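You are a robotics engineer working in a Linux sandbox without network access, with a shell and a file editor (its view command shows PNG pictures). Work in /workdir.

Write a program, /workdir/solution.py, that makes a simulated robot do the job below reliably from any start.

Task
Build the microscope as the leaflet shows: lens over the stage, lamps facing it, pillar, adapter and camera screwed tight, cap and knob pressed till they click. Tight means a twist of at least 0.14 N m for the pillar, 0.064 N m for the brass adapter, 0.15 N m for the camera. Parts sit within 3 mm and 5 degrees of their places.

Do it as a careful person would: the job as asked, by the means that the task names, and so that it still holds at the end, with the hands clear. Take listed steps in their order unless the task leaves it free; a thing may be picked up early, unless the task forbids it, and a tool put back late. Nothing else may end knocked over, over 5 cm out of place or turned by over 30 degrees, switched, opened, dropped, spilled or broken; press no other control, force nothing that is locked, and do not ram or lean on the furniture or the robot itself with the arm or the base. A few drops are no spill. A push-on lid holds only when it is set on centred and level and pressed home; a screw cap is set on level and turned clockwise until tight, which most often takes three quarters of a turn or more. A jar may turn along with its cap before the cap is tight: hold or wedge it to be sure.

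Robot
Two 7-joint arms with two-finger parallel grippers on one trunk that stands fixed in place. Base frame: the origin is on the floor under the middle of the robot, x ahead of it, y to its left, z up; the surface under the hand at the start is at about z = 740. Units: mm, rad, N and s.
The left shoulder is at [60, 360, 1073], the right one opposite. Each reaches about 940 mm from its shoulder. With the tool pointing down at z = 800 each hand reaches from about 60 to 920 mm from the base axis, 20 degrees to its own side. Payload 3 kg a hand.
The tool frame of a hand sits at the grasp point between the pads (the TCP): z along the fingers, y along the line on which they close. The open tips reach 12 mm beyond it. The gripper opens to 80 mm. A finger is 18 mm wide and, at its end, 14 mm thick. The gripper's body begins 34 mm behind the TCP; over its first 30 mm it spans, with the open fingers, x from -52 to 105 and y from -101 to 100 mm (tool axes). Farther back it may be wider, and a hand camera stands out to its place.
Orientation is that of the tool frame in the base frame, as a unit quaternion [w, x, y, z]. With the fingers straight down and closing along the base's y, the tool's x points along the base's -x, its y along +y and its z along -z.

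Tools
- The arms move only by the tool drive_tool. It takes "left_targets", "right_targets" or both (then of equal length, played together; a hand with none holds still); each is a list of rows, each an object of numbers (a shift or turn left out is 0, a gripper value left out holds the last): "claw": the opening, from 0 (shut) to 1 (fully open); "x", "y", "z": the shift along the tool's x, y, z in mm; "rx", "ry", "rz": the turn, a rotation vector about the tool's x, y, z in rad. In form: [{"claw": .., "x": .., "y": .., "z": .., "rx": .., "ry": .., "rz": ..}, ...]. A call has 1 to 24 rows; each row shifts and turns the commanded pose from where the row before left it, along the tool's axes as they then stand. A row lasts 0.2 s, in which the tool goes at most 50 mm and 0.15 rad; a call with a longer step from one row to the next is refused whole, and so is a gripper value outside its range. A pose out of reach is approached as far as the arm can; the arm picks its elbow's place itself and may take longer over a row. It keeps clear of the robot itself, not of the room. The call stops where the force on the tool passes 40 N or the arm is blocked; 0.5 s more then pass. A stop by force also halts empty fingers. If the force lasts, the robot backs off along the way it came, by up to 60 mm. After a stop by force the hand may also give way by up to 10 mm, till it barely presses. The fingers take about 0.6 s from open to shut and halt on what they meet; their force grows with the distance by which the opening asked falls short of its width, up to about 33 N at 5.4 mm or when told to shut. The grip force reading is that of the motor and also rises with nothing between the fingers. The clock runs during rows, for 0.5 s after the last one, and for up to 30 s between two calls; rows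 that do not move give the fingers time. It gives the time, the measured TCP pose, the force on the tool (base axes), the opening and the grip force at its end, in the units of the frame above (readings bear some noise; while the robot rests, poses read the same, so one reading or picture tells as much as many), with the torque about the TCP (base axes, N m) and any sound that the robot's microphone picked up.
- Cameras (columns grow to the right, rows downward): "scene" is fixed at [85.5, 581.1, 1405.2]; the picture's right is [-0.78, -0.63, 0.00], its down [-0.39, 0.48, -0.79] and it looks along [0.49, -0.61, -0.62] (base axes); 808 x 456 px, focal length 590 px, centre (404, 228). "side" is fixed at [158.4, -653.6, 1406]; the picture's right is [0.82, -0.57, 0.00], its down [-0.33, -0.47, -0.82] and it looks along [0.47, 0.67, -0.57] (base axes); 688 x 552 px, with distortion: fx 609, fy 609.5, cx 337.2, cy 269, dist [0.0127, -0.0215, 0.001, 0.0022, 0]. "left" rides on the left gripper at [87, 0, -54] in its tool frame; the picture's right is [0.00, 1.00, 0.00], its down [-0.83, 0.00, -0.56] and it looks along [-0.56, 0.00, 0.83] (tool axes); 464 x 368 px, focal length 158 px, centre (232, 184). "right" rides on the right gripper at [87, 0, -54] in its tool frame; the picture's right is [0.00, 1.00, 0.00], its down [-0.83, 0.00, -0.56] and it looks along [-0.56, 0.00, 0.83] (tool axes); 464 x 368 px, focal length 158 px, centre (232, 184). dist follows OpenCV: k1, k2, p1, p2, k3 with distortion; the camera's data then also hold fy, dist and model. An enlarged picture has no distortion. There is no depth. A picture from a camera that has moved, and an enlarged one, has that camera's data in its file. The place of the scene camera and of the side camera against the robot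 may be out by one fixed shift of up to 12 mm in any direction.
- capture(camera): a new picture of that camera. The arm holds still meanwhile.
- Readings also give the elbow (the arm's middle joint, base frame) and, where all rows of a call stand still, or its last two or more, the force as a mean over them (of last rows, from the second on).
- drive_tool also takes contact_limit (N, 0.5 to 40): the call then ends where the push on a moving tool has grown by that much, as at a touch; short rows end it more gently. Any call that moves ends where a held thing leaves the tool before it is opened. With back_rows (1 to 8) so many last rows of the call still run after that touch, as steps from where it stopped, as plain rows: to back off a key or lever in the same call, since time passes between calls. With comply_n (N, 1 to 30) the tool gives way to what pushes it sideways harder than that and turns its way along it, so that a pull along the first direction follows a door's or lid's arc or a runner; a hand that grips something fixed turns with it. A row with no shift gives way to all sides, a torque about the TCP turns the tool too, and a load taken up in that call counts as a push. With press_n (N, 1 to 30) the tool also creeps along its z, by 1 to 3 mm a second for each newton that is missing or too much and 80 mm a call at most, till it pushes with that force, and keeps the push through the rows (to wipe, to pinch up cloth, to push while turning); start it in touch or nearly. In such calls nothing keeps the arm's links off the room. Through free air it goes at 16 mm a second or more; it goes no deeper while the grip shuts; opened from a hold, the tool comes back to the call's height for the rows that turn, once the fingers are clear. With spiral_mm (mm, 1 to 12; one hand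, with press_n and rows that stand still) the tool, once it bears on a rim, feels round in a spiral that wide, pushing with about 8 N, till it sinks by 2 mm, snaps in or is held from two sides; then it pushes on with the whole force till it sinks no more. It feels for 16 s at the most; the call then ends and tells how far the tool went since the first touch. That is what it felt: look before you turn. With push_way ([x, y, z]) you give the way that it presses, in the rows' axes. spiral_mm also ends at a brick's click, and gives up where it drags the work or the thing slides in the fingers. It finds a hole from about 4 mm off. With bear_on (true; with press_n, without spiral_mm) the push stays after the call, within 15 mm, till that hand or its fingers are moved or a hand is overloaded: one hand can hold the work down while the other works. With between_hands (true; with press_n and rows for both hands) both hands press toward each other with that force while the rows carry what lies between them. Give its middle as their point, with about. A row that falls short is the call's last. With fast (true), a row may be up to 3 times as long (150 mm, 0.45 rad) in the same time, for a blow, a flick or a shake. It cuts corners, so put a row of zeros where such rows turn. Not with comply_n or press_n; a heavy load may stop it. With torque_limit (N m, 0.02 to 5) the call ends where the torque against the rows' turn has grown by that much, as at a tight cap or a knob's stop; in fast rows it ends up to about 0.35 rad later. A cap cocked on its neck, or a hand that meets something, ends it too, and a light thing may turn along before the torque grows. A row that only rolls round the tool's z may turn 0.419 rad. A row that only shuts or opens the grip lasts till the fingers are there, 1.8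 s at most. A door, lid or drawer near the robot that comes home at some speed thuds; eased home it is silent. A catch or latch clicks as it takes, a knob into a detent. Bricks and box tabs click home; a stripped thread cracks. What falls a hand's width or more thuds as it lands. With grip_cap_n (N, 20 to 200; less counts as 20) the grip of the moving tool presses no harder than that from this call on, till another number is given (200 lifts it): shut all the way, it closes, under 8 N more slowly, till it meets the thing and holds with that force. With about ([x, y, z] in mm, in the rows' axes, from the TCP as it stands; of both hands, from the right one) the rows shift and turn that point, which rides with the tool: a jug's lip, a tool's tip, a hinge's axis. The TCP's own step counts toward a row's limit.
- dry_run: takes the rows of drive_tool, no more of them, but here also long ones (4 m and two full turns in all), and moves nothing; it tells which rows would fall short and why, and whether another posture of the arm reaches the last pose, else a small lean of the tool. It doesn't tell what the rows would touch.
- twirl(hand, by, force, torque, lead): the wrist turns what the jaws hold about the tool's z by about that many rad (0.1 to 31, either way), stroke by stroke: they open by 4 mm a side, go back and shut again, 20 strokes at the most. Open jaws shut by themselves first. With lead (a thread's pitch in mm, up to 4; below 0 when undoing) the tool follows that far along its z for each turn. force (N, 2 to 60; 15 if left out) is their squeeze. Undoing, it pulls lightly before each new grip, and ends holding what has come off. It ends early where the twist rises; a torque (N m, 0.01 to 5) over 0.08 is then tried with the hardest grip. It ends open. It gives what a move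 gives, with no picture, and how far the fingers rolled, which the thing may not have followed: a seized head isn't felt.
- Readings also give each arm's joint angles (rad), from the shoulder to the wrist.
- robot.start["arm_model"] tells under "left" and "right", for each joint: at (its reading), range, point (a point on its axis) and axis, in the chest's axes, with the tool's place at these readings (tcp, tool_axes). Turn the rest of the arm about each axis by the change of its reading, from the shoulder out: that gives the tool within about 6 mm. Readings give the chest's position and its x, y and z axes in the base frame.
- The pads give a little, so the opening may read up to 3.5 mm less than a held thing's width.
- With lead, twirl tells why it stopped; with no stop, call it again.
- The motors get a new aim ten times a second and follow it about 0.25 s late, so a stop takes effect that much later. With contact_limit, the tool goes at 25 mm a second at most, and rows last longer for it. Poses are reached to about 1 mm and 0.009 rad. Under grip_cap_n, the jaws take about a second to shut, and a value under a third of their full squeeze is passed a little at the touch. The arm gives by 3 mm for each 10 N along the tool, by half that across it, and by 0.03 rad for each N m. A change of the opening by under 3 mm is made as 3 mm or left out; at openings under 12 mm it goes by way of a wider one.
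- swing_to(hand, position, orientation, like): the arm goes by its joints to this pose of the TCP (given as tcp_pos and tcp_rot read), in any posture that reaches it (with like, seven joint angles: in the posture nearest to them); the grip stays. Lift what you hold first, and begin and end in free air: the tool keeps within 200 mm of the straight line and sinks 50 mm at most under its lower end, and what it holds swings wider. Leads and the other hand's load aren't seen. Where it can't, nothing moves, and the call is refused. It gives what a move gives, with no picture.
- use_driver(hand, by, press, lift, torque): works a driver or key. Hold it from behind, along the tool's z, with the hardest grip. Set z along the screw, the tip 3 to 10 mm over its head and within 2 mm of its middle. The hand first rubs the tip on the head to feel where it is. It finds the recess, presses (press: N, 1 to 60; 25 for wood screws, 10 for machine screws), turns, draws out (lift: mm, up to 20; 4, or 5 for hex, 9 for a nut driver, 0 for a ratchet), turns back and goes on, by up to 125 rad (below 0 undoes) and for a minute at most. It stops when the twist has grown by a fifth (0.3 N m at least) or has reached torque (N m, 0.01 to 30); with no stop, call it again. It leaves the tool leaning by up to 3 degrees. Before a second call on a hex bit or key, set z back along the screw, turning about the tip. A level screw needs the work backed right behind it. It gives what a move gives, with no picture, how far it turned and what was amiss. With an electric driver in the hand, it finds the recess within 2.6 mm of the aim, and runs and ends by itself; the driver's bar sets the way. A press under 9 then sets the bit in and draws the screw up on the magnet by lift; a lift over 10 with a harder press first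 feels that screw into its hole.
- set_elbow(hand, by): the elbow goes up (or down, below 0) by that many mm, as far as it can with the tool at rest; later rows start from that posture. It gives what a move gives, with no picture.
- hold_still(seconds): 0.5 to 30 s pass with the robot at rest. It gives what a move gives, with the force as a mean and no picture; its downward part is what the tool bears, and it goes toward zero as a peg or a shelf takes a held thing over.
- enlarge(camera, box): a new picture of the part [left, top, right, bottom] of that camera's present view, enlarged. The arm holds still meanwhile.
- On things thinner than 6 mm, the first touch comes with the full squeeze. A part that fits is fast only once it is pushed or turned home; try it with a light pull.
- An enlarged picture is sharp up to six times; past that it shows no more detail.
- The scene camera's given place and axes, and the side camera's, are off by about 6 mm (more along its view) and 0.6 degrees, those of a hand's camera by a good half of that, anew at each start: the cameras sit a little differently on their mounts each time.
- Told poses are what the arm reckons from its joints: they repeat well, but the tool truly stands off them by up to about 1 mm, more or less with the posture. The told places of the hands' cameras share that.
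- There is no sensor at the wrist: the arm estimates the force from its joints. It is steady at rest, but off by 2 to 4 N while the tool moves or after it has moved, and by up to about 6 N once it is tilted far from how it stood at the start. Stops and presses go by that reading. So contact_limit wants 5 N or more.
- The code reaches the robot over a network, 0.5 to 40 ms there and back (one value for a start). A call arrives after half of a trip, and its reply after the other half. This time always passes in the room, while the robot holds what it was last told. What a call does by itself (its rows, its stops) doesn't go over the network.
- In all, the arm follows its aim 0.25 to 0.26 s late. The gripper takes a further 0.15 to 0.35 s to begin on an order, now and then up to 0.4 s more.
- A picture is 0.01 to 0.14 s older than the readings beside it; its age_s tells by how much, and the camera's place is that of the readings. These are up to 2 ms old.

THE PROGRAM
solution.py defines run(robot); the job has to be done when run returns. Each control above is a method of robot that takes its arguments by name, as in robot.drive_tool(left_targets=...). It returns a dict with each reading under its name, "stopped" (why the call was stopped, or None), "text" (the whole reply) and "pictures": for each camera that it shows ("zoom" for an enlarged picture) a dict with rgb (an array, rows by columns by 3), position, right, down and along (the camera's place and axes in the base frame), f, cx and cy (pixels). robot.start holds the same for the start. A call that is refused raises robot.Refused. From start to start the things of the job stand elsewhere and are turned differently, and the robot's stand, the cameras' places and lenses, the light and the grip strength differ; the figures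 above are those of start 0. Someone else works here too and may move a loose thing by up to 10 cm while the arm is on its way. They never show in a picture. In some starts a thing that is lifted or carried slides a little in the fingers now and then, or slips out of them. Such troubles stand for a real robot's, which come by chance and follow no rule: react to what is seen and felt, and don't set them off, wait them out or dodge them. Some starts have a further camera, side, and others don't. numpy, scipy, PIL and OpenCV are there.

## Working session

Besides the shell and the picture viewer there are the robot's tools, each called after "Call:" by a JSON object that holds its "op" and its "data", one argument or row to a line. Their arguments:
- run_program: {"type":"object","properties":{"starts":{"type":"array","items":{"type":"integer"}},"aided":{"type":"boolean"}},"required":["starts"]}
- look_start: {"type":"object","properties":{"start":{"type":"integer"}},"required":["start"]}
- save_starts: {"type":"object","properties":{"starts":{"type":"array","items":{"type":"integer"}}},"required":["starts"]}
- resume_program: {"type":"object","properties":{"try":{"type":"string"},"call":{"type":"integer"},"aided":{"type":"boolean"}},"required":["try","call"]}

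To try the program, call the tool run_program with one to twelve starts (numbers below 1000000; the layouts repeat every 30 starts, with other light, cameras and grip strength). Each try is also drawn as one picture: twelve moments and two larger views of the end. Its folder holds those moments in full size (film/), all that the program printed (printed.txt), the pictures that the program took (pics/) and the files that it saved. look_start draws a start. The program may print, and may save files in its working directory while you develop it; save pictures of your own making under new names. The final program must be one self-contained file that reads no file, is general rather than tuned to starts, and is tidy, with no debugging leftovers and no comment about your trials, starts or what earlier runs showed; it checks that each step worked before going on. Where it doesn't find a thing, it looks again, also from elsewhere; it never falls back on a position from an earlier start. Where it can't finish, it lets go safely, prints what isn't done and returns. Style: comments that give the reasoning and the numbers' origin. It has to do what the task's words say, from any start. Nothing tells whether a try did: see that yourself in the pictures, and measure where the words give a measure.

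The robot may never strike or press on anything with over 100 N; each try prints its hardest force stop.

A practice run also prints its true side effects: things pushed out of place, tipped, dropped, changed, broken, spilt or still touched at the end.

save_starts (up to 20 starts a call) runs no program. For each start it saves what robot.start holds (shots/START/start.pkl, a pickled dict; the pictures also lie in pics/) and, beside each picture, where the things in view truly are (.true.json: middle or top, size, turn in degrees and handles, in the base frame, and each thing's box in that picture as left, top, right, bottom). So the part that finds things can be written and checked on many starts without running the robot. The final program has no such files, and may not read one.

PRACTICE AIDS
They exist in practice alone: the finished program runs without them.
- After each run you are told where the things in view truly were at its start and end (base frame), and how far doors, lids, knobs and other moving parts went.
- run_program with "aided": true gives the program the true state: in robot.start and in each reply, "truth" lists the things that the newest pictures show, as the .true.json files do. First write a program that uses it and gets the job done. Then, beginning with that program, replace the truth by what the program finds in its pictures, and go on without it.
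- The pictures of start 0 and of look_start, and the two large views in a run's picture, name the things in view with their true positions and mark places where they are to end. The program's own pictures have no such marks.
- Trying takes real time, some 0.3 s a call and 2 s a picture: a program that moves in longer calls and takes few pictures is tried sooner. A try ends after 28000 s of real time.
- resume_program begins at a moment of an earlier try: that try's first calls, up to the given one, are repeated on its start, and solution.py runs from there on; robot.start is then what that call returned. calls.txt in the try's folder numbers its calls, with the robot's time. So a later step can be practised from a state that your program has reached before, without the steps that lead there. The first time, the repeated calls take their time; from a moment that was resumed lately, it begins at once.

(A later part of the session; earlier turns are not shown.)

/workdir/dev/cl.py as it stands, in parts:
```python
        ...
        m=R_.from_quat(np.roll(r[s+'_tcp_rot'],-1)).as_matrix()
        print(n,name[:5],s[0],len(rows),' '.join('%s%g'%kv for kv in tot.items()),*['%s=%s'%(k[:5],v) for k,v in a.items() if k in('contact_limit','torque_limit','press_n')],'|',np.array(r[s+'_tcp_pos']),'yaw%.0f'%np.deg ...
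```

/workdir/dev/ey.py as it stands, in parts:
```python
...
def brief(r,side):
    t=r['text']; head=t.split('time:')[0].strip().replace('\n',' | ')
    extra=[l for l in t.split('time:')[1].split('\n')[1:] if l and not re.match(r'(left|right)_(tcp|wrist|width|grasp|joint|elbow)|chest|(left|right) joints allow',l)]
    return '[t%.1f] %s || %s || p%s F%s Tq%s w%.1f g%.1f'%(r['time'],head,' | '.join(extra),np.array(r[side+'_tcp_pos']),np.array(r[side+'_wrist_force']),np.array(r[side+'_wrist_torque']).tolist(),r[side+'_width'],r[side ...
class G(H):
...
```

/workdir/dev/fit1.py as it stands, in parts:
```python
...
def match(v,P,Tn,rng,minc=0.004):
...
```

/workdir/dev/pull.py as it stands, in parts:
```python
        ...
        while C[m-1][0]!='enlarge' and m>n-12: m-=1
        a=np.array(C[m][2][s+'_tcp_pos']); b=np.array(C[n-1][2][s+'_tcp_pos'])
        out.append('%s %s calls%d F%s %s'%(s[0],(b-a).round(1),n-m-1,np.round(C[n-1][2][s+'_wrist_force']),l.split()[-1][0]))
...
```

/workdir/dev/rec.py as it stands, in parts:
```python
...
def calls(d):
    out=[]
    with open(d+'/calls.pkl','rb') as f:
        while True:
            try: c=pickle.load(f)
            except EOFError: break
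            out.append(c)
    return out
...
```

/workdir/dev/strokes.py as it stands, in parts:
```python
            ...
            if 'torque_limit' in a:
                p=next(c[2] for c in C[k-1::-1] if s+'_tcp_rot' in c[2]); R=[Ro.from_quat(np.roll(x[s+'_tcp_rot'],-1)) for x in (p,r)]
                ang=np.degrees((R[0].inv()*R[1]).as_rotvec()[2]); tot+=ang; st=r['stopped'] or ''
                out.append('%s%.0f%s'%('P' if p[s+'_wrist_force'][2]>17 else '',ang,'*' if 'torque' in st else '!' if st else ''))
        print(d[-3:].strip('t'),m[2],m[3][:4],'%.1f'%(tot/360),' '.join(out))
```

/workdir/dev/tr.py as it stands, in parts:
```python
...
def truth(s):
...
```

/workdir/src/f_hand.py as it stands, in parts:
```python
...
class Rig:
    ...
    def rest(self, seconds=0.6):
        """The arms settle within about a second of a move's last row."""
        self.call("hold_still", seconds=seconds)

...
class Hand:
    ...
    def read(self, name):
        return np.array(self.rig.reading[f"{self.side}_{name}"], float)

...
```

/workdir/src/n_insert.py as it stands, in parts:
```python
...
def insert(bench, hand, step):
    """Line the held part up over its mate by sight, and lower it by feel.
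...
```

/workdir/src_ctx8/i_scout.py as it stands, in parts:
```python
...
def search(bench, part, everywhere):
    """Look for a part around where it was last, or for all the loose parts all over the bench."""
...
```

```bash
cd /workdir && cat > dev/rel.py <<'EOF'
"""relative yaws of the threads in an aided run: python3 dev/rel.py 036_start138"""
import sys,ast,re
for run in sys.argv[1:]:
    d='/workdir/runs/'+run; rows=[(int(l.split(' ',1)[0]),ast.literal_eval(l.split(' ',1)[1])) for l in open(d+'/truth.txt')]
    marks=[(int(re.match(r'\[(\d+)',l).group(1)),l) for l in open(d+'/log.txt') if re.search(r'\] (screw|centre_lens|   push|Trouble)',l)]
    w=lambda a:(a+180)%360-180
    for a,b,key in(('brass adapter','zoom lens','adapter'),('camera','brass adapter','camera')):
        n0=[n for n,l in marks if 'screw' in l and key in l][0]; out=[]; last=None
        ev=sorted([(n,0,t) for n,t in rows if n>=n0-3 and a in t and b in t]+[(n,1,l) for n,l in marks if n>=n0],key=lambda e:e[:2])
        for n,k,t in ev:
            if k: out.append('P' if 'push' in t else 'C' if 'centre' in t else 'T' if 'Trouble' in t else 'S'); continue
            r=w(t[a]-t[b])
            if last is None or r!=last: out.append('%d'%r)
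            last=r
        print(run[-8:],key,' '.join(out))
EOF
python3 dev/rel.py 036_start138 036_start122 036_start135 036_start133
```

```text
start138 adapter 84 S -2 -93 177 110 21 -70 -145 125 35 -45 -134 137 92 P P P C 84 S 86 87 92 87 P P P C 85 88 P 98 P 111 P 126 P 140 P 154 P 168
start138 camera -59 S -147 124 36 -50 -130 143 58 -27 -110 170 80 -2 -53 P P P C -58 P P P P P P
start122 adapter -21 S -119 121 32 -59 -135 179 107 17 -62 -153 120 31 P P C -26 S -24 -25 -26 -23 -27 -23 -14 -16 -20 P P C -26 T C T C -24 P -23 P -10 P 4 P 18 P 32 P 46
start122 camera S -42 -171 105 7 -88 -180 87 9 -84 -171 138 85 83 P P C 63 T C T C 64 P 63 P P 64 P P 63 P
start135 adapter -66 S -161 119 32 -57 -150 120 28 -61 -151 118 28 -49 -62 P P C -66 S -62 -63 -59 P P C -66 T C -65 -64 P -65 P -51 P -37 P -24 P -10 P 5
start135 camera -71 S -162 111 25 -66 -154 116 26 -64 -153 117 28 -50 -54 P P C -72 T C P -71 P -72 P P P P -71
start133 adapter 150 S 38 -67 -125 127 36 -54 -142 135 36 -21 -35 -133 138 P P 60 P P C 61 S 63 62 60 72 69 72 75 82 67 65 61 83 P P C 61 P 62 P 75 P 88 P 103 P 117 P 131
start133 camera -147 S 131 40 -50 -141 141 54 -40 -127 149 53 -48 -129 -140 P P C -146 -147 P -146 P P P P P
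```

```bash
cd /workdir && sed -i "s/for a,b,key in((/for a,b,key in(('pillar','microscope foot','pillar'),(/; s/n>=n0-3 and/n>=n0-5 and/" dev/rel.py && python3 dev/rel.py 036_start138 036_start122 036_start135 036_start133 | grep pillar | cut -c1-150; python3 - <<'EOF'
import ast
for run in ('036_start133',):
    rows=[(int(l.split(' ',1)[0]),ast.literal_eval(l.split(' ',1)[1])) for l in open('/workdir/runs/'+run+'/truth.txt')]
    w=lambda a:(a+180)%360-180
    for n,t in rows:
        if 1085<n<1300 and all(k in t for k in('camera','brass adapter','zoom lens')): print(n,t['zoom lens'],w(t['brass adapter']-t['zoom lens']),w(t['camera']-t['brass adapter']),end=' | ')
EOF
echo; grep 'sight_rider camera' runs/036_start133/log.txt | sed 's/ \+/ /g' | cut -c1-80
```

```text
start138 pillar 70 S P P 75 C C S 76 77 P P P C 76 S 78 79 P P P C P P P P P P
start122 pillar 76 S P P 83 C C S 84 86 87 88 87 86 P P C 87 S 85 82 81 82 84 82 81 P P C 86 T C T C 87 P P P P P P
start135 pillar 75 S P P 80 C C S P P C S 82 P P C 81 T C P P P P P P
start133 pillar 80 S P P 86 C C T T S 88 89 90 91 93 94 92 93 P P P P C 92 S 94 93 91 90 91 87 89 84 87 91 92 91 P P C 89 100 P P P P P P
1087 41.0 61.0 -130.0 | 1092 41.0 61.0 167.0 | 1096 41.0 61.0 -147.0 | 1097 41.0 61.0 -147.0 | 1107 35.0 63.0 131.0 | 1118 35.0 62.0 40.0 | 1129 37.0 62.0 -50.0 | 1140 42.0 60.0 -141.0 | 1151 12.0 72.0 141.0 | 1164 17.0 69.0 54.0 | 1176 14.0 72.0 -40.0 | 1189 10.0 75.0 -127.0 | 1202 -11.0 82.0 149.0 | 1215 12.0 67.0 53.0 | 1231 28.0 65.0 -48.0 | 1242 22.0 61.0 -129.0 | 1257 -75.0 83.0 -140.0 | 1287 -91.0 61.0 -146.0 | 1288 -91.0 61.0 -146.0 | 1292 -91.0 61.0 -146.0 | 1293 -91.0 61.0 -146.0 | 1296 -91.0 61.0 -146.0 | 1297 -91.0 61.0 -146.0 | 
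[1107 t1560] ~ sight_rider camera [1. 1. 0.1] [-0.1 0.1 2.3] 0.66
[1118 t1575] ~ sight_rider camera [ 0.8 -0.6 -0.3] [-0.1 -0.1 1. ] 0.73
[1129 t1590] ~ sight_rider camera [ 0.9 0.2 -0.2] [-0.1 -0. 1.9] 0.68
[1140 t1605] ~ sight_rider camera [ 0.6 1.2 -0.5] [-1.3 -0.4 5.6] 0.79
[1151 t1622] ~ sight_rider camera [ 0.7 1.2 -0.5] [ 0. 0.1 -0.2] 0.75
[1164 t1639] ~ sight_rider camera [ 0.2 0.2 -1.3] [-1.2 -0.3 4.1] 0.75
[1176 t1656] ~ sight_rider camera [ 0.5 2.2 -1.3] [-0. 0.2 0.3] 0.75
[1189 t1676] ~ sight_rider camera [ 2.4 -1.3 1.2] [-0.2 -0. 1.5] 0.71
[1202 t1693] ~ sight_rider camera [ 1. -0.7 1.5] [-1.6 -0.1 -6.2] 0.78
[1215 t1712] ~ sight_rider camera [2.2 0.2 0.9] [-0.1 0.1 -3. ] 0.71
[1231 t1732] ~ sight_rider camera [ 1.5 -0.2 0.3] [-0.2 0.1 -0.2] 0.75
[1242 t1748] ~ sight_rider camera [0.4 0.9 0.8] [-0.1 0.1 -0.5] 0.73
[1257 t1767] ~ sight_rider camera [ 0.9 -1. 0.8] [-0.1 -0.1 1.6] 0.68
```

```bash
cd /workdir && cat > dev/series.py <<'EOF'
"""per call: thread angles in an aided run.  python3 dev/series.py RUN first last [all]"""
import sys,glob; sys.path.insert(0,'/workdir/dev')
from rec import *
def series(run):
    d=glob.glob('/workdir/runs/*'+run)[-1]; n=0; out=[]
    for name,a,r in calls(d)[1:]:
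        if 'refused' in r: continue
        n+=1; t=r.get('truth') or []; t=t['things'] if isinstance(t,dict) else t
        s=a.get('hand') or ('right' if 'right_targets' in a else 'left'); rows=a.get(s+'_targets',[])
        tot={k:round(sum(x.get(k,0) for x in rows),2) for k in('x','y','z','rz','claw')}; tot={k:v for k,v in tot.items() if abs(v)>.04}
        out.append((n,name,tot,a,r,{x['name']:x for x in t},s))
    return out
w=lambda a:(a+180)%360-180
def rels(t):
    y=lambda k:t[k]['yaw'] if k in t else None
    f=lambda a,b:None if y(a) is None or y(b) is None else int(w(y(a)-y(b)))
    return dict(P=f('pillar','microscope foot'),arm=f('focus arm','microscope foot'),A=f('brass adapter','zoom lens'),C=f('camera','brass adapter'),L=y('zoom lens'))
if __name__=='__main__':
    last=None
    for n,name,tot,a,r,t,s in series(sys.argv[1]):
        R=rels(t)
        if int(sys.argv[2])<=n<=int(sys.argv[3]) and (len(sys.argv)>4 or last and (R['P'],R['A'])!=(last['P'],last['A'])):
            print(n,name[:5],' '.join('%s%g'%kv for kv in tot.items()),'|',' '.join('%s %s'%kv for kv in R.items()),(r['stopped'] or '').split(':')[-1][:25])
        last=R
EOF
python3 dev/series.py 036_start133 1140 1166 all
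```

```text
1140 enlar  | P 90 arm 0 A 60 C -141 L 42.0 
1141 drive rz-1.67 | P 90 arm 0 A 60 C -141 L 42.0 
1142 drive  | P 90 arm 0 A 60 C -141 L 42.0 
1143 drive claw2.27 | P 90 arm 0 A 60 C -141 L 42.0 
1144 drive z2 | P 90 arm 0 A 60 C -141 L 42.0 
1145 drive z0.18 rz1.67 | P 90 arm -1 A 60 C 125 L 40.0 
1146 drive z-2 | P 90 arm -1 A 60 C 125 L 40.0 
1147 drive claw1.64 | P 91 arm 0 A 72 C 141 L 12.0 
1148 hold_  | P 91 arm 0 A 72 C 141 L 12.0 
1149 drive claw1 | P 91 arm 0 A 72 C 141 L 12.0 
1150 hold_  | P 91 arm 0 A 72 C 141 L 12.0 
1151 enlar  | P 91 arm 0 A 72 C 141 L 12.0 
1152 drive x-0.36 y1.68 | P 91 arm 0 A 72 C 141 L 12.0 
1153 drive rz-1.57 | P 91 arm 0 A 72 C 141 L 12.0 
1154 drive  | P 91 arm 0 A 72 C 141 L 12.0 
1155 drive claw2.27 | P 91 arm 0 A 72 C 141 L 12.0 
1156 drive x0.68 y-0.66 z0.07 | P 91 arm 0 A 71 C 141 L 13.0 
1157 drive z2 | P 91 arm 0 A 72 C 141 L 12.0 
1158 drive z0.17 rz1.57 | P 91 arm -1 A 71 C 54 L 10.0 
1159 drive z-2 | P 91 arm -1 A 71 C 54 L 10.0 
1160 drive claw1.64 | P 87 arm 1 A 69 C 54 L 17.0 
1161 hold_  | P 87 arm 1 A 69 C 54 L 17.0 
1162 drive claw1 | P 87 arm 1 A 69 C 54 L 17.0 
1163 hold_  | P 87 arm 1 A 69 C 54 L 17.0 
1164 enlar  | P 87 arm 1 A 69 C 54 L 17.0 
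1165 drive rz-1.64 | P 87 arm 1 A 69 C 54 L 17.0 
1166 drive  | P 87 arm 1 A 69 C 54 L 17.0 
```

```bash
cd /workdir && cat > dev/pops.py <<'EOF'
import sys,re,collections; sys.path.insert(0,'/workdir/dev')
from series import *
C=collections.defaultdict(list)
for run in sys.argv[1:]:
    d=glob.glob('/workdir/runs/*'+run)[-1]; log=open(d+'/log.txt').read()
    at=lambda key:int(re.search(r'\[(\d+) t\d+\] '+key,log).group(1))
    n1,n2=at('===== sleeve'),at('screw . camera'); n3=at('screw . adapter'); m=re.search(r'\[(\d+) t\d+\] end cpu',log); n4=int(m.group(1))
    S=series(run); last=None; lastt=None
    for n,name,tot,a,r,t,s in S:
        R=rels(t)
        if last and n1<n<=n4 and name=='drive_tool':
            rows=a[s+'_targets']
            kind=('release' if len(rows)==3 and rows[0].get('claw',0)<rows[-1].get('claw',0) else 'shut' if rows[-1].get('claw',1)==0 else 'open' if 'claw' in rows[0] else 'firm' if a.get('torque_limit')==0.18 else 'stroke' if 'torque_limit' in a else 'move')
            ph='cam' if n>n2 else 'ada' if n>n3 else 'pre'
            dl=lambda k:0 if R[k] is None or last[k] is None else w(R[k]-last[k])
            C[ph,kind].append((dl('P'),dl('A') if ph=='cam' else 0,dl('L') if kind in('release','shut','open') else 0,dl('arm')))
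        last=R
for k,v in sorted(C.items()):
    v=np.array(v); print(k,len(v),'P',[int(x) for x in v[:,0] if abs(x)>1],'A',[int(x) for x in v[:,1] if abs(x)>1],'L',[int(x) for x in v[:,2] if abs(x)>2],'arm',[int(x) for x in v[:,3] if abs(x)>1])
EOF
python3 dev/pops.py 036_start138 036_start122 036_start135 036_start133
```

```text
('ada', 'firm') 11 P [] A [] L [] arm []
('ada', 'move') 351 P [-2] A [] L [] arm [-2, -2, -2, 2]
('ada', 'open') 61 P [] A [] L [] arm []
('ada', 'release') 56 P [2, 2, -4] A [] L [-19, 3, 14, -7, -22, 25, 7, -3, -10, -7, -21, -15, -10, 11, -15, -16, -28, 22] arm [2, 2, -2]
('ada', 'shut') 57 P [2] A [] L [-4, -31, 3, 5, 3, 5, 3] arm [2, 2, 2, 2, 3, 2, 2, 2, 2]
('ada', 'stroke') 54 P [] A [] L [] arm [-2, -2, -2, -2, -2, -2]
('cam', 'firm') 9 P [2] A [-2, -5, 4, -7, -6, -13] L [] arm [2]
('cam', 'move') 352 P [-2] A [2, 2, 4] L [] arm [4, 3, 2]
('cam', 'open') 65 P [] A [3] L [-5, -15] arm [-2, 8]
('cam', 'release') 59 P [2, -3, 5, 3, 2, 2, -2, -4, 2, -5, 4, 4] A [5, 3, 2, -2, 3, 4, 2, -3, 4, 12, -2, 4, 3, 3, -15, -3, 22] L [-4, -9, -4, 8, 8, 13, -11, -22, -5, 4, 5, -3, 3, 6, 7, -28, 7, -3, -12, 25, 16, -19, 6] arm [2, 2, -2, 2, 2, 2, 2, 2, 2, 3]
('cam', 'shut') 55 P [2] A [-4, 4, 4, -10] L [36, -6, 12, -4, -8, 9] arm [-6, -2, 5, 3, 7, -2]
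('cam', 'stroke') 58 P [-5] A [-8, -6, -4, 4, -5, 2] L [] arm [-2, 4, -2, -2, -5, -4, -10]
('pre', 'move') 219 P [] A [] L [] arm [2]
('pre', 'open') 42 P [] A [] L [] arm []
('pre', 'release') 18 P [] A [] L [] arm []
('pre', 'shut') 23 P [] A [] L [] arm [2]
```

```bash
cd /workdir && cat > dev/pops2.py <<'EOF'
import sys,re,collections; sys.path.insert(0,'/workdir/dev')
from series import *
from scipy.spatial.transform import Rotation as R_
np.set_printoptions(precision=1,suppress=True,linewidth=200)
rowsout=[]
for run in sys.argv[1:]:
    d=glob.glob('/workdir/runs/*'+run)[-1]; log=open(d+'/log.txt').read()
    at=lambda key:int(re.search(r'\[(\d+) t\d+\] '+key,log).group(1))
    n2=at('screw . camera'); n3=at('screw . adapter'); n4=int(re.search(r'\[(\d+) t\d+\] end cpu',log).group(1))
    S=series(run)
    for i,(n,name,tot,a,r,t,s) in enumerate(S):
        if n3<n<=n4 and name=='drive_tool':
            rows=a[s+'_targets']
            if len(rows)==3 and rows[0].get('claw',0)<rows[-1].get('claw',0) and 'zoom lens' in t and 'zoom lens' in S[i-1][5]:
                b=S[i-1][4]; tb=S[i-1][5]; e=S[i+1][4]; key='camera' if n>n2 else 'brass adapter'
                if key not in t or key not in tb or not 800<tb[key]['centre'][2]: continue
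                R,L=rels(t),rels(tb); pop=max(abs(w(R[k]-L[k])) for k in 'LAC' if R[k] is not None and L[k] is not None)
                m=lambda r:R_.from_quat(np.roll(r[s+'_tcp_rot'],-1)).as_matrix()
                g=lambda r,k:np.array(r[s+k])
                rowsout.append((pop,'%s %4d %s pop%3d yaw%4.0f w%.1f gf%4.1f dT %s dF %s dp %s dax %s lens %s %s tilt %d>%d %s'%(run[-3:],n,key[:3],pop,np.degrees(np.arctan2(m(b)[1,1],m(b)[0,1])),b[s+'_width'],b[s+'_grasp_force'],(g(b,'_wrist_torque')-g(e,'_wrist_torque')),(g(b,'_wrist_force')-g(e,'_wrist_force')).round(),g(e,'_tcp_pos')-g(b,'_tcp_pos'),np.degrees(m(e)[:2,2]-m(b)[:2,2]),np.array(t['zoom lens']['centre'])-tb['zoom lens']['centre'],np.array(t[key]['centre'])-tb[key]['centre'],tb[key]['tilt'],t[key]['tilt'],'B' if r['stopped'] else '')))
rowsout.sort(key=lambda r:-r[0])
for _,l in rowsout[:16]+rowsout[-32::2]: print(re.sub(r'\.(?=[ \]])','',re.sub(' +',' ',l)).replace('[ ','[').replace(' ]',']').replace('-0 ','0 ').replace('-0]','0]'))
print(len(rowsout),[p for p,_ in rowsout])
EOF
python3 dev/pops2.py 036_start138 036_start122 036_start135 036_start133
```

```text
133 978 bra pop 74 yaw 45 w32.8 gf33.7 dT [0 0 0] dF [0 -3 -1] dp [0.4 0.8 -0.2] dax [0 0] lens [1 -2 0] [1 -1 0] tilt 2>2 
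122 788 bra pop 59 yaw 46 w33.1 gf30.5 dT [0.1 0 0.1] dF [0 0 0] dp [-0.3 -0.3 -0.3] dax [0 0.1] lens [-1 0 0] [0 1 0] tilt 2>2 
133 967 bra pop 38 yaw 45 w33.1 gf33.1 dT [-0.1 0.1 0] dF [-1 -2 2] dp [1.2 1 0.2] dax [0.1 0.5] lens [-1 2 3] [0 1 3] tilt 2>1 
133 856 bra pop 29 yaw 46 w33.3 gf33.4 dT [-0.1 -0.2 0] dF [-2 1 2] dp [-0.2 -0.4 -1] dax [0 0.3] lens [0 0 0] [0 0 0] tilt 3>2 
133 1147 cam pop 28 yaw 45 w43.8 gf34.0 dT [-0.1 0 0] dF [0 -1 3] dp [-0.4 0.8 0.2] dax [0.1 0.2] lens [1 -1 0] [1 0 0] tilt 2>2 
122 799 bra pop 26 yaw 45 w32.9 gf30.3 dT [0.1 0.1 0.1] dF [0 1 0] dp [-0.4 0.5 -0.2] dax [0.2 -0.1] lens [-1 1 0] [-2 1 0] tilt 1>2 
133 956 bra pop 25 yaw 44 w33.0 gf33.3 dT [0.3 0.1 0] dF [1 -3 -1] dp [-0.4 -0.4 0.6] dax [0.2 0.4] lens [0 -1 1] [1 0 0] tilt 2>1 
133 1211 cam pop 25 yaw 45 w43.8 gf33.0 dT [-0.3 -0.3 -0.1] dF [-2 0 1] dp [0 0.1 -0.5] dax [-0.1 0.3] lens [2 -1 -1] [1 0 0] tilt 2>2 
138 944 bra pop 24 yaw 45 w33.0 gf25.6 dT [0 0.1 -0.1] dF [0 0 1] dp [0 0 0] dax [0 -0.1] lens [-1 -2 0] [0 -2 0] tilt 3>2 
122 775 bra pop 22 yaw 45 w33.1 gf31.1 dT [0.1 0.3 -0.1] dF [0 0 0] dp [0 0 -0.1] dax [-0.4 -0.2] lens [0 1 1] [0 0 1] tilt 2>2 
122 1084 cam pop 22 yaw 45 w43.9 gf29.9 dT [-0.4 -0.2 -0.1] dF [1 -1 0] dp [0.1 0.6 0.2] dax [0.3 0.1] lens [1 -2 5] [0 2 4] tilt 2>5 B
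133 1023 bra pop 22 yaw 55 w33.4 gf33.8 dT [0 0 0] dF [0 1 1] dp [0 -0.1 -0.1] dax [0 0] lens [1 -2 0] [0 -1 0] tilt 2>2 
133 1252 cam pop 22 yaw 45 w43.8 gf33.9 dT [-0.1 0.2 0] dF [3 0 2] dp [0 -0.2 1.3] dax [-0.3 0.2] lens [1 -4 0] [1 -2 0] tilt 2>2 B
138 875 bra pop 21 yaw 45 w33.6 gf25.7 dT [0.2 0 -0.1] dF [0 0 1] dp [-0.9 -0.7 -0.5] dax [-0.3 0] lens [-1 -2 0] [-1 -1 1] tilt 2>2 B
135 822 bra pop 21 yaw 45 w33.6 gf24.4 dT [-0.1 0 -0.2] dF [0 2 3] dp [0.2 -0.3 -0.6] dax [-0.2 -0.2] lens [0 -2 0] [0 -2 0] tilt 2>2 
133 943 bra pop 21 yaw 45 w32.8 gf33.6 dT [-0.2 0.2 -0.2] dF [0 -1 1] dp [0.4 1.1 0] dax [0.2 0.4] lens [-1 3 0] [0 4 0] tilt 2>2 
122 1019 cam pop 0 yaw 45 w43.7 gf30.8 dT [0 0 0] dF [-1 0 0] dp [-0.1 0 0] dax [0 0] lens [0 0 0] [0 0 0] tilt 2>2 
122 1071 cam pop 0 yaw 45 w43.9 gf28.9 dT [-0.1 0 0] dF [-1 -1 0] dp [0 0.1 0.1] dax [0 0] lens [0 0 0] [0 -1 0] tilt 2>2 
135 835 bra pop 0 yaw 45 w33.6 gf23.8 dT [0 0 0] dF [0 0 0] dp [0 -0.1 0.1] dax [0 0] lens [0 0 0] [0 0 0] tilt 2>2 
135 860 bra pop 0 yaw 45 w33.6 gf23.6 dT [0 0 0] dF [0 0 0] dp [0 0.1 0] dax [0 0] lens [0 0 0] [0 0 0] tilt 2>2 
135 882 bra pop 0 yaw 45 w33.6 gf23.3 dT [-0.1 0 0] dF [0 0 0] dp [0 0.1 0] dax [0 0] lens [0 0 0] [0 0 0] tilt 2>2 
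135 904 bra pop 0 yaw 45 w33.3 gf24.3 dT [0 0 0] dF [0 0 0] dp [-0.1 0.1 0] dax [0 0] lens [0 0 0] [0 0 0] tilt 2>2 
135 937 bra pop 0 yaw 45 w33.3 gf23.9 dT [0.1 0 0] dF [0 0 1] dp [0 0 0.1] dax [0 0] lens [0 0 0] [0 0 0] tilt 2>2 
135 1014 cam pop 0 yaw 45 w43.8 gf24.4 dT [-0.1 0 0] dF [0 0 0] dp [0 0 0] dax [0 0] lens [1 0 0] [0 1 0] tilt 2>2 
135 1064 cam pop 0 yaw 45 w43.8 gf24.1 dT [0 0 0] dF [0 0 0] dp [0 0 0] dax [0 0] lens [0 0 0] [0 1 0] tilt 2>2 
135 1088 cam pop 0 yaw 45 w43.8 gf23.3 dT [0 0 0] dF [-2 1 0] dp [0 0 0.1] dax [0 -0.1] lens [0 0 0] [0 0 0] tilt 2>2 
135 1113 cam pop 0 yaw 45 w43.8 gf23.4 dT [0 0 0] dF [0 0 0] dp [0 0 0] dax [-0.1 0] lens [0 0 0] [-1 0 -1] tilt 2>2 
135 1146 cam pop 0 yaw 45 w43.8 gf24.1 dT [0 0 0] dF [-1 1 0] dp [0 -0.1 0] dax [0 0] lens [0 0 0] [0 0 0] tilt 2>2 
133 869 bra pop 0 yaw 45 w33.0 gf33.8 dT [-0.1 0 0] dF [1 1 0] dp [0 -0.1 0] dax [-0.4 0.2] lens [0 0 0] [0 0 0] tilt 2>2 
133 906 bra pop 0 yaw 45 w33.0 gf33.7 dT [0 0.2 0] dF [-1 -2 0] dp [0 0.1 0.1] dax [0 0] lens [0 0 0] [-1 0 0] tilt 2>2 
133 930 bra pop 0 yaw 45 w33.0 gf33.9 dT [-0.2 0 0.1] dF [-1 -1 2] dp [1 0 0.7] dax [0.1 0.2] lens [0 1 0] [0 0 0] tilt 2>2 
133 1001 bra pop 0 yaw 45 w33.4 gf34.1 dT [-0.1 0 0] dF [0 0 0] dp [-0.1 0 -0.1] dax [0.1 -0.1] lens [1 -1 0] [0 0 0] tilt 2>2 
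115 [74, 59, 38, 29, 28.0, 26, 25, 25.0, 24, 22.0, 22.0, 22.0, 22, 21, 21.0, 21, 19, 16, 16.0, 15.0, 13.0, 12.0, 11.0, 10.0, 10, 10, 9.0, 9, 7.0, 7.0, 7.0, 6, 6.0, 6.0, 5, 5, 5.0, 5.0, 4, 4.0, 4.0, 4, 4, 3, 3.0, 3.0, 3.0, 2.0, 1.0, 1.0, 1, 1, 1, 1.0, 1, 1, 1, 1.0, 1.0, 1.0, 0.0, 0.0, 0.0, 0.0, 0.0, 0.0, 0.0, 0.0, 0.0, 0.0, 0.0, 0.0, 0.0, 0.0, 0.0, 0.0, 0.0, 0.0, 0.0, 0.0, 0.0, 0.0, 0.0, 0.0, 0.0, 0.0, 0.0, 0.0, 0.0, 0.0, 0.0, 0.0, 0.0, 0.0, 0.0, 0.0, 0.0, 0.0, 0.0, 0.0, 0.0, 0.0, 0.0, 0.0, 0.0, 0.0, 0.0, 0.0, 0.0, 0.0, 0.0, 0.0, 0.0, 0.0, 0.0]
```

```bash
cd /workdir && grep -n 'centre_lens\|screw \|end cpu' runs/036_start133/log.txt | cut -c1-80; python3 dev/series.py 036_start133 1270 1283 all; sed -n '1276,1280p' runs/036_start133/calls.txt | cut -c1-150
```

```text
77:[346 t479] screw l pillar [670.9  37.8 862.2] t0
111:[601 t868] centre_lens l
140:[695 t989] centre_lens r
182:[852 t1225] screw l adapter [579.5  40.4 884.5] t2
204:[1044 t1482] centre_lens l
219:[1099 t1550] screw r camera [580.6  38.6 918.3] t3
241:[1276 t1792] centre_lens r
258:[1346 t1879] end cpu191
1270 drive z4.8 | P 90 arm 0 A 60 C -145 L -64.0 
1271 drive x0.72 y-0.14 z4.8 | P 90 arm 0 A 60 C -145 L -64.0 
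1272 drive x0.94 y-0.27 z4.53 | P 90 arm 0 A 60 C -145 L -64.0 
1273 drive x0.75 y-0.36 z1.91 | P 90 arm 0 A 60 C -145 L -64.0 
1274 drive x1.45 y-0.07 z0.31 | P 90 arm 0 A 60 C -144 L -64.0 
1275 drive z0.07 rz0.7 | P 90 arm 0 A 61 C -147 L -64.0  the torque grew by the a
1276 drive x0.69 y-0.6 | P 90 arm 0 A 61 C -147 L -64.0 
1277 drive y-0.07 rz0.56 | P 88 arm 0 A 60 C -146 L -96.0 
1278 drive x-0.63 y-0.8 z-0.32 | P 88 arm 0 A 60 C -146 L -95.0 
1279 drive x0.08 y-0.54 z-0.12 | P 88 arm 0 A 60 C -146 L -96.0 
1280 drive claw1.64 | P 89 arm 1 A 60 C -146 L -90.0 
1281 hold_  | P 89 arm 1 A 60 C -146 L -90.0 
1282 drive claw0.72 | P 89 arm 1 A 61 C -146 L -91.0 
1283 drive z-56 | P 89 arm 1 A 61 C -146 L -91.0 
1276 1791.7 s drive_tool
1277 1793.1 s drive_tool
1278 1794.2 s drive_tool
1279 1795.1 s drive_tool
1280 1796.7 s drive_tool
```

```bash
cd /workdir && cat > dev/popexp.py <<'EOF'
"""grip/release cycles on the built stack (aided, resumed with the part in the fingers)"""
import sys,numpy as np,math,collections,traceback
from scipy.spatial.transform import Rotation as R_
w=lambda a:(a+180)%360-180
class Exp:
    def __init__(s,robot,side,key,W):
        s.r,s.side,s.key,s.W=robot,side,key,W; s.rep=robot.start; s.f=open('log.txt','w'); s.aim=s.pose; s.home=s.pose; s.res=collections.defaultdict(list)
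        s.call('capture',camera='scene'); s.c0=s.centre(); s.y0=s.t[key]['yaw']
    def log(s,*a): print(*a,file=s.f,flush=True)
    def call(s,name,**k):
        s.rep={**s.rep,**getattr(s.r,name)(**k)}; t=s.rep['truth']; t=t['things'] if isinstance(t,dict) else t; s.t={x['name']:x for x in t}
        if s.rep['stopped']: s.aim=s.pose; s.stops+=1
    stops=0
    @property
    def pose(s):
        T=np.eye(4); T[:3,3]=s.rep[s.side+'_tcp_pos']; T[:3,:3]=R_.from_quat(np.roll(s.rep[s.side+'_tcp_rot'],-1)).as_matrix(); return T
    def centre(s): return np.array(s.t[s.key]['centre'])
    def state(s):
        y=lambda k:s.t[k]['yaw'] if k in s.t else 0
        return np.array([y('pillar')-y('microscope foot'),y('brass adapter')-y('zoom lens'),(y('camera')-y('brass adapter'))*(s.key=='camera'),y('zoom lens'),2*y('focus arm')])
    def rows(s,rows,**k): s.call('drive_tool',**{s.side+'_targets':rows},**k)
    def claw(s,*o,**k):
        s.rows([{'claw':float(np.clip(x/80,0,1))} for x in o],**k)
        if s.rep['stopped']: s.rows([{'claw':float(np.clip(o[-1]/80,0,1))}],**k)
    def move(s,G,linger=0,**k):
        d=np.linalg.inv(s.aim)@G; v=R_.from_matrix(d[:3,:3]).as_rotvec(); n=max(1,math.ceil(np.linalg.norm(v)/0.14),math.ceil(np.linalg.norm(d[:3,3])/10)); rows=[]; last=np.eye(4)
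        for i in range(1,n+1):
            T=np.eye(4); T[:3,3]=d[:3,3]*i/n; T[:3,:3]=R_.from_rotvec(v*i/n).as_matrix(); e=np.linalg.inv(last)@T; last=T
            rows.append(dict(zip(('x','y','z','rx','ry','rz'),np.r_[e[:3,3],R_.from_matrix(e[:3,:3]).as_rotvec()].round(5).tolist())))
        s.aim=G; s.rows(rows+[{}]*linger,**k)
    def at(s,yaw=0,shift=(0,0,0)):
        T=s.home.copy(); T[:3,:3]=T[:3,:3]@R_.from_rotvec([0,0,-math.radians(yaw)]).as_matrix(); T[:3,3]+=shift; return T
    def timed(s,tag,f):
        a=s.state(); k=s.stops; f(); d=w(s.state()-a); s.res[tag].append((int(np.abs(d).max()),int(d[0]),int(d[1]),s.stops-k))
    def over(s):
        d=s.centre()-s.c0; d[2]=0; d*=np.linalg.norm(d)>1.5
        s.move(s.at((s.t[s.key]['yaw']-s.y0+45)%90-45 if s.key=='camera' else 0,d))
    def report(s):
        for k,v in s.res.items():
            v=np.array(v); s.log('%-22s n%d pops %d stops %d'%(k,len(v),(v[:,0]>2).sum(),v[:,3].sum()),[int(x) for x in v[:,0] if x>2],'P',[int(x) for x in v[:,1] if abs(x)>1],'A',[int(x) for x in v[:,2] if abs(x)>1])
EOF
cat > solution.py <<'EOF'
exec(open('/workdir/dev/popexp.py').read())
def run(robot):
    e=Exp(robot,'right','camera',44.); W=43.8; rng=np.random.default_rng(1)
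    rel={'caged':lambda:(e.claw(W-3,W,W+3),e.call('hold_still',seconds=0.6),e.claw(80)),
         'direct':lambda:e.claw(80),
         'to+6':lambda:(e.claw(W+6),e.claw(80)),
         'cap20':lambda:(e.rows([{}],grip_cap_n=20),e.claw(80,grip_cap_n=200))}
    shut={'steps':lambda:e.claw(50,47,44,41,0),'direct':lambda:e.claw(0),'cap':lambda:(e.claw(0,grip_cap_n=20),e.rows([{}],grip_cap_n=200))}
    try:
        for i in range(96):
            k=list(rel)[i%4]; j=list(shut)[i%3]
            e.timed('release '+k,rel[k]); e.over(); e.timed('shut '+j,shut[j])
            e.move(e.at(float(rng.uniform(-45,45)),rng.normal(size=3)*0.4),linger=1)
    except Exception: e.log(traceback.format_exc())
    e.report(); e.claw(80)
EOF
```

```text
(no output)
```

Call:
{"op": "resume_program", "data": {
  "try": "036_start133",
  "call": 1279,
  "aided": true
}}

```text
start 133: the program ran to its end; ended at 2625 s after 521 calls; force stops 15, the hardest at 40 N; side effects: none; picture: runs/037_start133/film.png
truly, at the start (base frame, mm): stage disc middle [493.0, 175.0, 761.0], turned -90.0 degrees; lamp middle [757.0, -77.0, 753.0], turned -70.0 degrees; lamp middle [688.0, -244.0, 757.0], turned 65.0 degrees; height sleeve middle [775.0, 268.0, 775.0], turned -82.0 degrees; focus arm middle [627.0, 275.0, 765.0], turned 110.0 degrees; zoom lens middle [640.0, -89.0, 784.0], turned 123.0 degrees; dimmer knob middle [446.0, 255.0, 756.0], turned 154.0 degrees; pillar middle [693.0, 165.0, 837.0], turned -90.0 degrees; pillar cap middle [779.0, -268.0, 747.0], turned 19.0 degrees; brass adapter middle [698.0, -198.0, 766.0], turned -102.0 degrees; camera middle [547.0, -119.0, 771.0], turned -27.0 degrees; microscope foot middle [608.0, 35.0, 764.0], turned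 -90.0 degrees; microscope work board middle [593.0, 35.0, 751.0], turned -90.0 degrees; white charging lead middle [717.0, -360.0, 742.0]; black charging lead middle [718.0, -484.0, 742.0]; small flat plug middle [816.0, -334.0, 744.0], turned -90.0 degrees
truly, at the end (base frame, mm): stage disc middle [618.0, 29.0, 765.0], turned -42.0 degrees; lamp middle [621.0, 82.0, 796.0], turned -92.0 degrees; lamp middle [628.0, -67.0, 757.0], turned -88.0 degrees; height sleeve middle [708.0, 25.0, 803.0], turned -125.0 degrees; focus arm middle [660.0, 32.0, 854.0], turned -98.0 degrees; zoom lens middle [619.0, 38.0, 835.0], turned 18.0 degrees; dimmer knob middle [573.0, 85.0, 775.0], turned -45.0 degrees; pillar middle [708.0, 25.0, 857.0], turned 83.0 degrees; pillar cap middle [708.0, 25.0, 946.0], turned 103.0 degrees; brass adapter middle [620.0, 36.0, 884.0], turned -56.0 degrees; camera middle [620.0, 34.0, 919.0], turned 164.0 degrees; microscope foot middle [646.0, 28.0, 764.0], turned -93.0 degrees; microscope work board middle [587.0, 35.0, 751.0], turned -90.0 degrees; microscope leaflet middle [933.0, 0.0, 873.0], turned -88.0 degrees
```

```bash
cd /workdir; cat runs/037_start133/log.txt | cut -c1-330
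```

```text
release caged          n24 pops 23 stops 3 [5, 16, 8, 6, 18, 10, 10, 33, 29, 11, 44, 47, 4, 25, 27, 31, 10, 5, 43, 46, 20, 16, 41] P [3, -2, 5, 10, 21, 4, -5, 19, 11, 10, -7, -12, 5, 2] A [16, -4, -3, 10, 33, 29, -9, 43, 47, 25, 27, 27, -8, -5, 13, -46, -18, 16, 14]
shut steps             n32 pops 18 stops 1 [19, 11, 5, 17, 15, 5, 29, 14, 11, 11, 37, 13, 42, 32, 16, 48, 30, 44] P [2, 6, 7, 4, 8, 17, -5, 11, 4, 4] A [-6, 11, -5, -6, -5, -29, -14, -3, -11, 37, -13, 21, -32, -16, -48, 30, -44]
release direct         n24 pops 21 stops 0 [3, 23, 6, 8, 12, 24, 46, 16, 39, 15, 23, 21, 24, 3, 23, 19, 26, 18, 51, 13, 12] P [-6, 6, 2, 4, -5, 8, -5, -18, -4, -16, 2, 9, -4, -13, 18, 4, 6] A [2, 3, -2, 11, -5, 39, 15, -9, -19, 24, -11, -19, -10, 51, -3, 6]
shut direct            n32 pops 15 stops 2 [9, 14, 9, 15, 11, 60, 25, 17, 9, 12, 24, 3, 41, 10, 47] P [2, -2, 2, -3, -7, -3, 6, -3, -2, -5, -4] A [-9, 14, -6, 15, -6, 60, -25, -17, 9, 12, -24, -35, -3, -47]
release to+6           n24 pops 24 stops 2 [34, 24, 7, 37, 32, 8, 27, 12, 17, 15, 36, 11, 9, 79, 33, 30, 42, 56, 23, 34, 23, 12, 14, 10] P [2, -7, -6, 2, -4, -5, 2, 2, 18, 4, 6, 2, 23, 2, 10, 9, -14] A [29, 24, -30, -2, -3, 27, 4, -15, -15, -28, -11, 2, 79, 33, -30, 42, 40, -23, 34, 22, -12, -8, 10]
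shut cap               n32 pops 13 stops 1 [55, 15, 50, 51, 11, 20, 4, 22, 18, 14, 30, 17, 11] P [7, -3, -4, 3, 10, 16, -8, 3, 4, -4, 11] A [-23, 2, 15, 2, 43, 22, -11, -18, 11, -11, 30, -3]
release cap20          n24 pops 24 stops 0 [16, 16, 14, 46, 6, 36, 14, 29, 8, 15, 14, 3, 26, 27, 16, 21, 14, 5, 25, 27, 12, 48, 19, 22] P [3, -2, -6, -2, 2, -3, -5, -2, 4, -2, 18, 4, 2, -3, 17, -4] A [5, -16, -5, 6, 5, -19, 3, 2, 5, 27, -3, -14, -5, 5, 27, 2, 16, 19, -20]
```

```bash
cd /workdir && cat >> dev/popexp.py <<'EOF'
    def line(s,tag):
        np.set_printoptions(precision=1,suppress=True,linewidth=200); c=lambda k:np.array(s.t[k]['centre']).astype(int)
        ax=np.degrees(s.pose[:2,2])
        s.log('%-16s'%tag,s.state().astype(int),'hand',s.pose[:3,3]-s.home[:3,3],'aim',s.aim[:3,3]-s.home[:3,3],'F',np.array(s.rep[s.side+'_wrist_force']).round().astype(int),'w%.1f'%s.rep[s.side+'_width'],'cam',c(s.key),s.t[s.key]['tilt'],'lens',c('zoom lens'),'pil',c('pillar')[:2],'STOP' if s.rep['stopped'] else '')
EOF
cat > solution.py <<'EOF'
exec(open('/workdir/dev/popexp.py').read())
def run(robot):
    e=Exp(robot,'right','camera',44.); W=43.8; rng=np.random.default_rng(1)
    try:
        e.line('start')
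        for i in range(7):
            e.claw(W-3); e.line('  w-3')
            e.claw(W); e.line('  w')
            e.claw(W+3); e.line('  w+3')
            e.claw(80); e.over(); e.claw(50,47,44,41,0); e.line('shut')
            e.move(e.at(float(rng.uniform(-45,45)),rng.normal(size=3)*0.4),linger=1); e.line('moved')
    except Exception: e.log(traceback.format_exc())
    e.report(); e.claw(80)
EOF
```

```text
(no output)
```

Call:
{"op": "resume_program", "data": {
  "try": "036_start133",
  "call": 1279,
  "aided": true
}}

```text
start 133: the program ran to its end; ended at 1860 s after 51 calls; force stops 0; side effects: none; picture: runs/038_start133/film.png
truly, at the start (base frame, mm): stage disc middle [493.0, 175.0, 761.0], turned -90.0 degrees; lamp middle [757.0, -77.0, 753.0], turned -70.0 degrees; lamp middle [688.0, -244.0, 757.0], turned 65.0 degrees; height sleeve middle [775.0, 268.0, 775.0], turned -82.0 degrees; focus arm middle [627.0, 275.0, 765.0], turned 110.0 degrees; zoom lens middle [640.0, -89.0, 784.0], turned 123.0 degrees; dimmer knob middle [446.0, 255.0, 756.0], turned 154.0 degrees; pillar middle [693.0, 165.0, 837.0], turned -90.0 degrees; pillar cap middle [779.0, -268.0, 747.0], turned 19.0 degrees; brass adapter middle [698.0, -198.0, 766.0], turned -102.0 degrees; camera middle [547.0, -119.0, 771.0], turned -27.0 degrees; microscope foot middle [608.0, 35.0, 764.0], turned -90.0 degrees; microscope work board middle [593.0, 35.0, 751.0], turned -90.0 degrees; white charging lead middle [717.0, -360.0, 742.0]; black charging lead middle [718.0, -484.0, 742.0]; small flat plug middle [816.0, -334.0, 744.0], turned -90.0 degrees
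truly, at the end (base frame, mm): stage disc middle [592.0, 39.0, 765.0], turned -44.0 degrees; lamp middle [593.0, 91.0, 796.0], turned -90.0 degrees; lamp middle [592.0, -13.0, 796.0], turned 90.0 degrees; height sleeve middle [683.0, 38.0, 803.0], turned -139.0 degrees; focus arm middle [634.0, 39.0, 855.0], turned -91.0 degrees; zoom lens middle [593.0, 40.0, 836.0], turned 179.0 degrees; dimmer knob middle [545.0, 93.0, 775.0], turned -42.0 degrees; pillar middle [683.0, 38.0, 857.0], turned -1.0 degrees; pillar cap middle [683.0, 38.0, 945.0], turned 19.0 degrees; brass adapter middle [591.0, 41.0, 885.0], turned -1.0 degrees; camera middle [591.0, 41.0, 920.0], turned -144.0 degrees; microscope foot middle [621.0, 39.0, 764.0], turned -90.0 degrees; microscope work board middle [593.0, 36.0, 751.0], turned -90.0 degrees; microscope leaflet middle [933.0, 0.0, 873.0], turned -88.0 degrees
```

```bash
cd /workdir; cat runs/038_start133/log.txt | sed -E 's/ +/ /g; s/\[ /[/g; s/\. / /g; s/\.\]/]/g' | cut -c1-170
```

```text
start [88 60 214 -96 -182] hand [0 0 0] aim [0 0 0] F [0 0 0] w43.8 cam [587 37 917] 3 lens [590 40 834] pil [679 38] 
 w-3 [88 60 214 -96 -182] hand [0 0 0] aim [0 0 0] F [0 0 0] w43.9 cam [587 37 917] 3 lens [590 40 834] pil [679 38] 
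 w [89 74 215 -110 -180] hand [0.1 0.2 -0.4] aim [0 0 0] F [0 1 -2] w43.9 cam [587 37 917] 2 lens [590 38 833] pil [679 38] 
 w+3 [89 75 -146 -107 -180] hand [0 0.1 -0.3] aim [0 0 0] F [1 1 -1] w46.9 cam [588 38 917] 2 lens [591 38 833] pil [679 38] 
shut [89 75 -146 -107 -180] hand [0.6 -0.1 -0.2] aim [0 0 0] F [1 0 0] w43.9 cam [588 37 917] 2 lens [590 37 833] pil [679 38] 
moved [89 74 215 -109 -180] hand [0.7 0 -0.3] aim [0.3 0.1 -0.5] F [0 0 3] w43.9 cam [588 37 917] 2 lens [591 37 833] pil [679 38] 
 w-3 [89 74 215 -109 -180] hand [0.7 0.1 -0.3] aim [0.3 0.1 -0.5] F [0 -1 3] w44.1 cam [588 37 917] 2 lens [591 37 833] pil [679 38] 
 w [89 74 215 -109 -180] hand [0.7 0.2 -0.3] aim [0.3 0.1 -0.5] F [0 -1 3] w43.9 cam [588 38 917] 2 lens [591 37 833] pil [679 38] 
 w+3 [90 65 -146 -98 -178] hand [0.4 0.5 -0.8] aim [0.3 0.1 -0.5] F [0 -1 0] w47.1 cam [588 37 917] 2 lens [591 36 833] pil [680 38] 
shut [90 65 -146 -98 -178] hand [0.3 -0.1 -0.7] aim [0 0 0] F [-1 0 0] w44.1 cam [588 37 917] 2 lens [591 37 833] pil [680 38] 
moved [90 67 216 -121 -182] hand [0.6 -0.4 0 ] aim [0.2 -0.2 0.2] F [0 -2 1] w43.8 cam [588 37 917] 2 lens [590 39 834] pil [680 38] 
 w-3 [90 67 216 -121 -182] hand [0.6 -0.4 -0.1] aim [0.2 -0.2 0.2] F [0 -2 1] w43.9 cam [588 37 917] 2 lens [590 39 834] pil [680 38] 
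 w [90 72 215 -126 -176] hand [0.5 -0.8 -0.3] aim [0.2 -0.2 0.2] F [1 -1 1] w44.3 cam [588 36 917] 2 lens [591 36 833] pil [680 38] 
 w+3 [90 72 215 -126 -178] hand [0.5 -0.7 -0.4] aim [0.2 -0.2 0.2] F [1 -1 1] w46.3 cam [588 36 917] 2 lens [591 36 833] pil [680 38] 
shut [90 72 215 -126 -178] hand [0.6 -0.5 -0.3] aim [0 0 0] F [1 -1 0] w44.1 cam [588 36 917] 2 lens [591 36 833] pil [680 38] 
moved [90 81 -144 -114 -180] hand [0.4 -0.4 -0.2] aim [0.1 0 0.2] F [0 0 0] w43.8 cam [588 37 917] 2 lens [591 38 833] pil [680 38] 
 w-3 [90 81 -144 -114 -180] hand [0.1 -0.6 -0.1] aim [0.1 0 0.2] F [0 -1 0] w43.9 cam [588 37 917] 3 lens [591 39 833] pil [680 38] 
 w [91 65 -144 -99 -180] hand [0.5 -0.7 -0.1] aim [0.1 0 0.2] F [1 -2 0] w43.9 cam [589 37 917] 2 lens [592 38 833] pil [681 39] 
 w+3 [91 70 -143 -101 -176] hand [0.5 -0.8 -0.3] aim [0.1 0 0.2] F [-1 0 0] w46.9 cam [589 36 917] 2 lens [592 36 833] pil [681 39] 
shut [91 70 -144 -100 -176] hand [2.2 -1.6 -0.3] aim [2 -1 0] F [-1 0 0] w44.1 cam [589 36 917] 2 lens [592 36 833] pil [681 39] 
moved [91 76 219 -131 -178] hand [0.5 -0.5 0.4] aim [-0.1 -0.2 0.2] F [4 -1 1] w43.9 cam [588 37 917] 3 lens [592 38 833] pil [681 39] 
 w-3 [91 76 219 -131 -178] hand [0.5 -0.5 0.3] aim [-0.1 -0.2 0.2] F [2 -1 1] w43.9 cam [588 37 917] 3 lens [592 38 833] pil [681 39] 
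 w [91 75 220 -131 -178] hand [0.5 -0.7 0.4] aim [-0.1 -0.2 0.2] F [3 -1 2] w43.9 cam [588 36 917] 3 lens [592 38 833] pil [681 39] 
 w+3 [94 79 219 -129 -178] hand [-0.1 -0.3 1.1] aim [-0.1 -0.2 0.2] F [2 -2 1] w47.7 cam [591 36 917] 2 lens [593 38 833] pil [681 39] 
shut [95 75 219 -128 -176] hand [3.5 -1.6 -0.1] aim [3 -1 0] F [0 -1 2] w44.1 cam [590 35 917] 2 lens [593 36 833] pil [682 39] 
moved [95 74 219 -148 -178] hand [1 -0.9 0 ] aim [-0.1 -0.3 -0.1] F [1 -1 2] w43.9 cam [588 36 917] 3 lens [592 37 833] pil [682 39] 
 w-3 [95 74 219 -148 -178] hand [0.7 -0.5 0.1] aim [-0.1 -0.3 -0.1] F [1 -1 3] w43.9 cam [587 36 917] 3 lens [592 38 834] pil [682 39] 
 w [95 74 219 -148 -178] hand [0.7 -0.4 0.1] aim [-0.1 -0.3 -0.1] F [0 -1 3] w43.9 cam [587 36 917] 3 lens [592 38 833] pil [682 39] 
 w+3 [89 92 220 -163 -176] hand [0 -0.3 -0.9] aim [-0.1 -0.3 -0.1] F [0 0 1] w47.1 cam [590 35 917] 2 lens [593 35 833] pil [682 39] 
shut [89 93 219 -163 -176] hand [3.5 -2.1 -0.6] aim [3 -2 0] F [1 0 0] w44.1 cam [590 35 917] 2 lens [593 35 833] pil [682 39] 
moved [89 144 -141 -162 -178] hand [0.2 0 -0.1] aim [-0.1 0.5 0.4] F [1 -3 0] w44.1 cam [587 38 917] 4 lens [593 37 834] pil [682 39] 
 w-3 [89 144 -141 -162 -178] hand [0.4 0 -0.1] aim [-0.1 0.5 0.4] F [1 -3 0] w44.2 cam [587 37 917] 4 lens [593 37 834] pil [682 39] 
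 w [89 144 -141 -162 -178] hand [0.5 0 -0.2] aim [-0.1 0.5 0.4] F [1 -3 0] w43.9 cam [587 37 917] 4 lens [593 37 834] pil [682 39] 
 w+3 [91 163 -144 -175 -182] hand [0.3 0.2 -0.1] aim [-0.1 0.5 0.4] F [0 0 0] w45.2 cam [591 39 917] 2 lens [593 40 833] pil [682 39] 
shut [91 164 -144 -176 -182] hand [3.1 2.2 -0.3] aim [3 3 0] F [1 -1 -1] w43.8 cam [590 40 917] 2 lens [593 40 833] pil [682 39] 
moved [91 179 -144 -175 -180] hand [1.6 -0.1 0 ] aim [-0.8 -0.1 -0.2] F [4 1 1] w43.8 cam [588 38 917] 3 lens [593 38 833] pil [682 39] 
```

```bash
cd /workdir && cat >> dev/popexp.py <<'EOF'
    def up(s,h,yaw=0,shift=(0,0,0)): return s.at(yaw,np.array(shift)-s.home[:3,2]*h)
    def push(s,force):
        axis=-s.home[:3,2]; s.move(s.aim,linger=2); F=lambda:np.array(s.rep[s.side+'_mean force']); f0=F(); start=s.pose; across=np.eye(3)-np.outer(axis,axis)
        for _ in range(8):
            felt=F()-f0; missing=force-felt@axis; aside=across@(0.3*felt-(s.pose-start)[:3,3])
            if missing<3 and np.linalg.norm(aside)<1.2: break
            G=s.aim.copy(); G[:3,3]+=0.8*aside*(felt@axis>3)-axis*0.4*np.clip(missing,0,12); s.move(G,linger=3)
    def spin(s,deg,**k):
        G=s.aim.copy(); G[:3,:3]=G[:3,:3]@R_.from_rotvec([0,0,-math.radians(deg)]).as_matrix(); s.move(G,**k)
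EOF
cat > solution.py <<'EOF'
exec(open('/workdir/dev/popexp.py').read())
def run(robot):
    e=Exp(robot,'right','camera',44.); W=43.8; rng=np.random.default_rng(1)
    try:
        e.line('start'); e.claw(W-3,W,W+3); e.claw(60); e.line('released')
        e.move(e.up(40)); e.claw(14); 
        for i in range(9):
            d=e.centre()-e.c0; d[2]=0; d=d+rng.normal(size=3)*[.7,.7,0]
            e.move(e.up(27,20,d),linger=1); e.move(e.up(22,20,d),linger=1); e.line('touch')
            e.push(22); e.line('  pushed')
            e.spin(-40,linger=1); e.line('  turned')
            e.move(e.up(23,-20,d),linger=1); e.move(e.up(28,-20,d),linger=1); e.line('  off')
    except Exception: e.log(traceback.format_exc())
    e.report()
EOF
```

```text
(no output)
```

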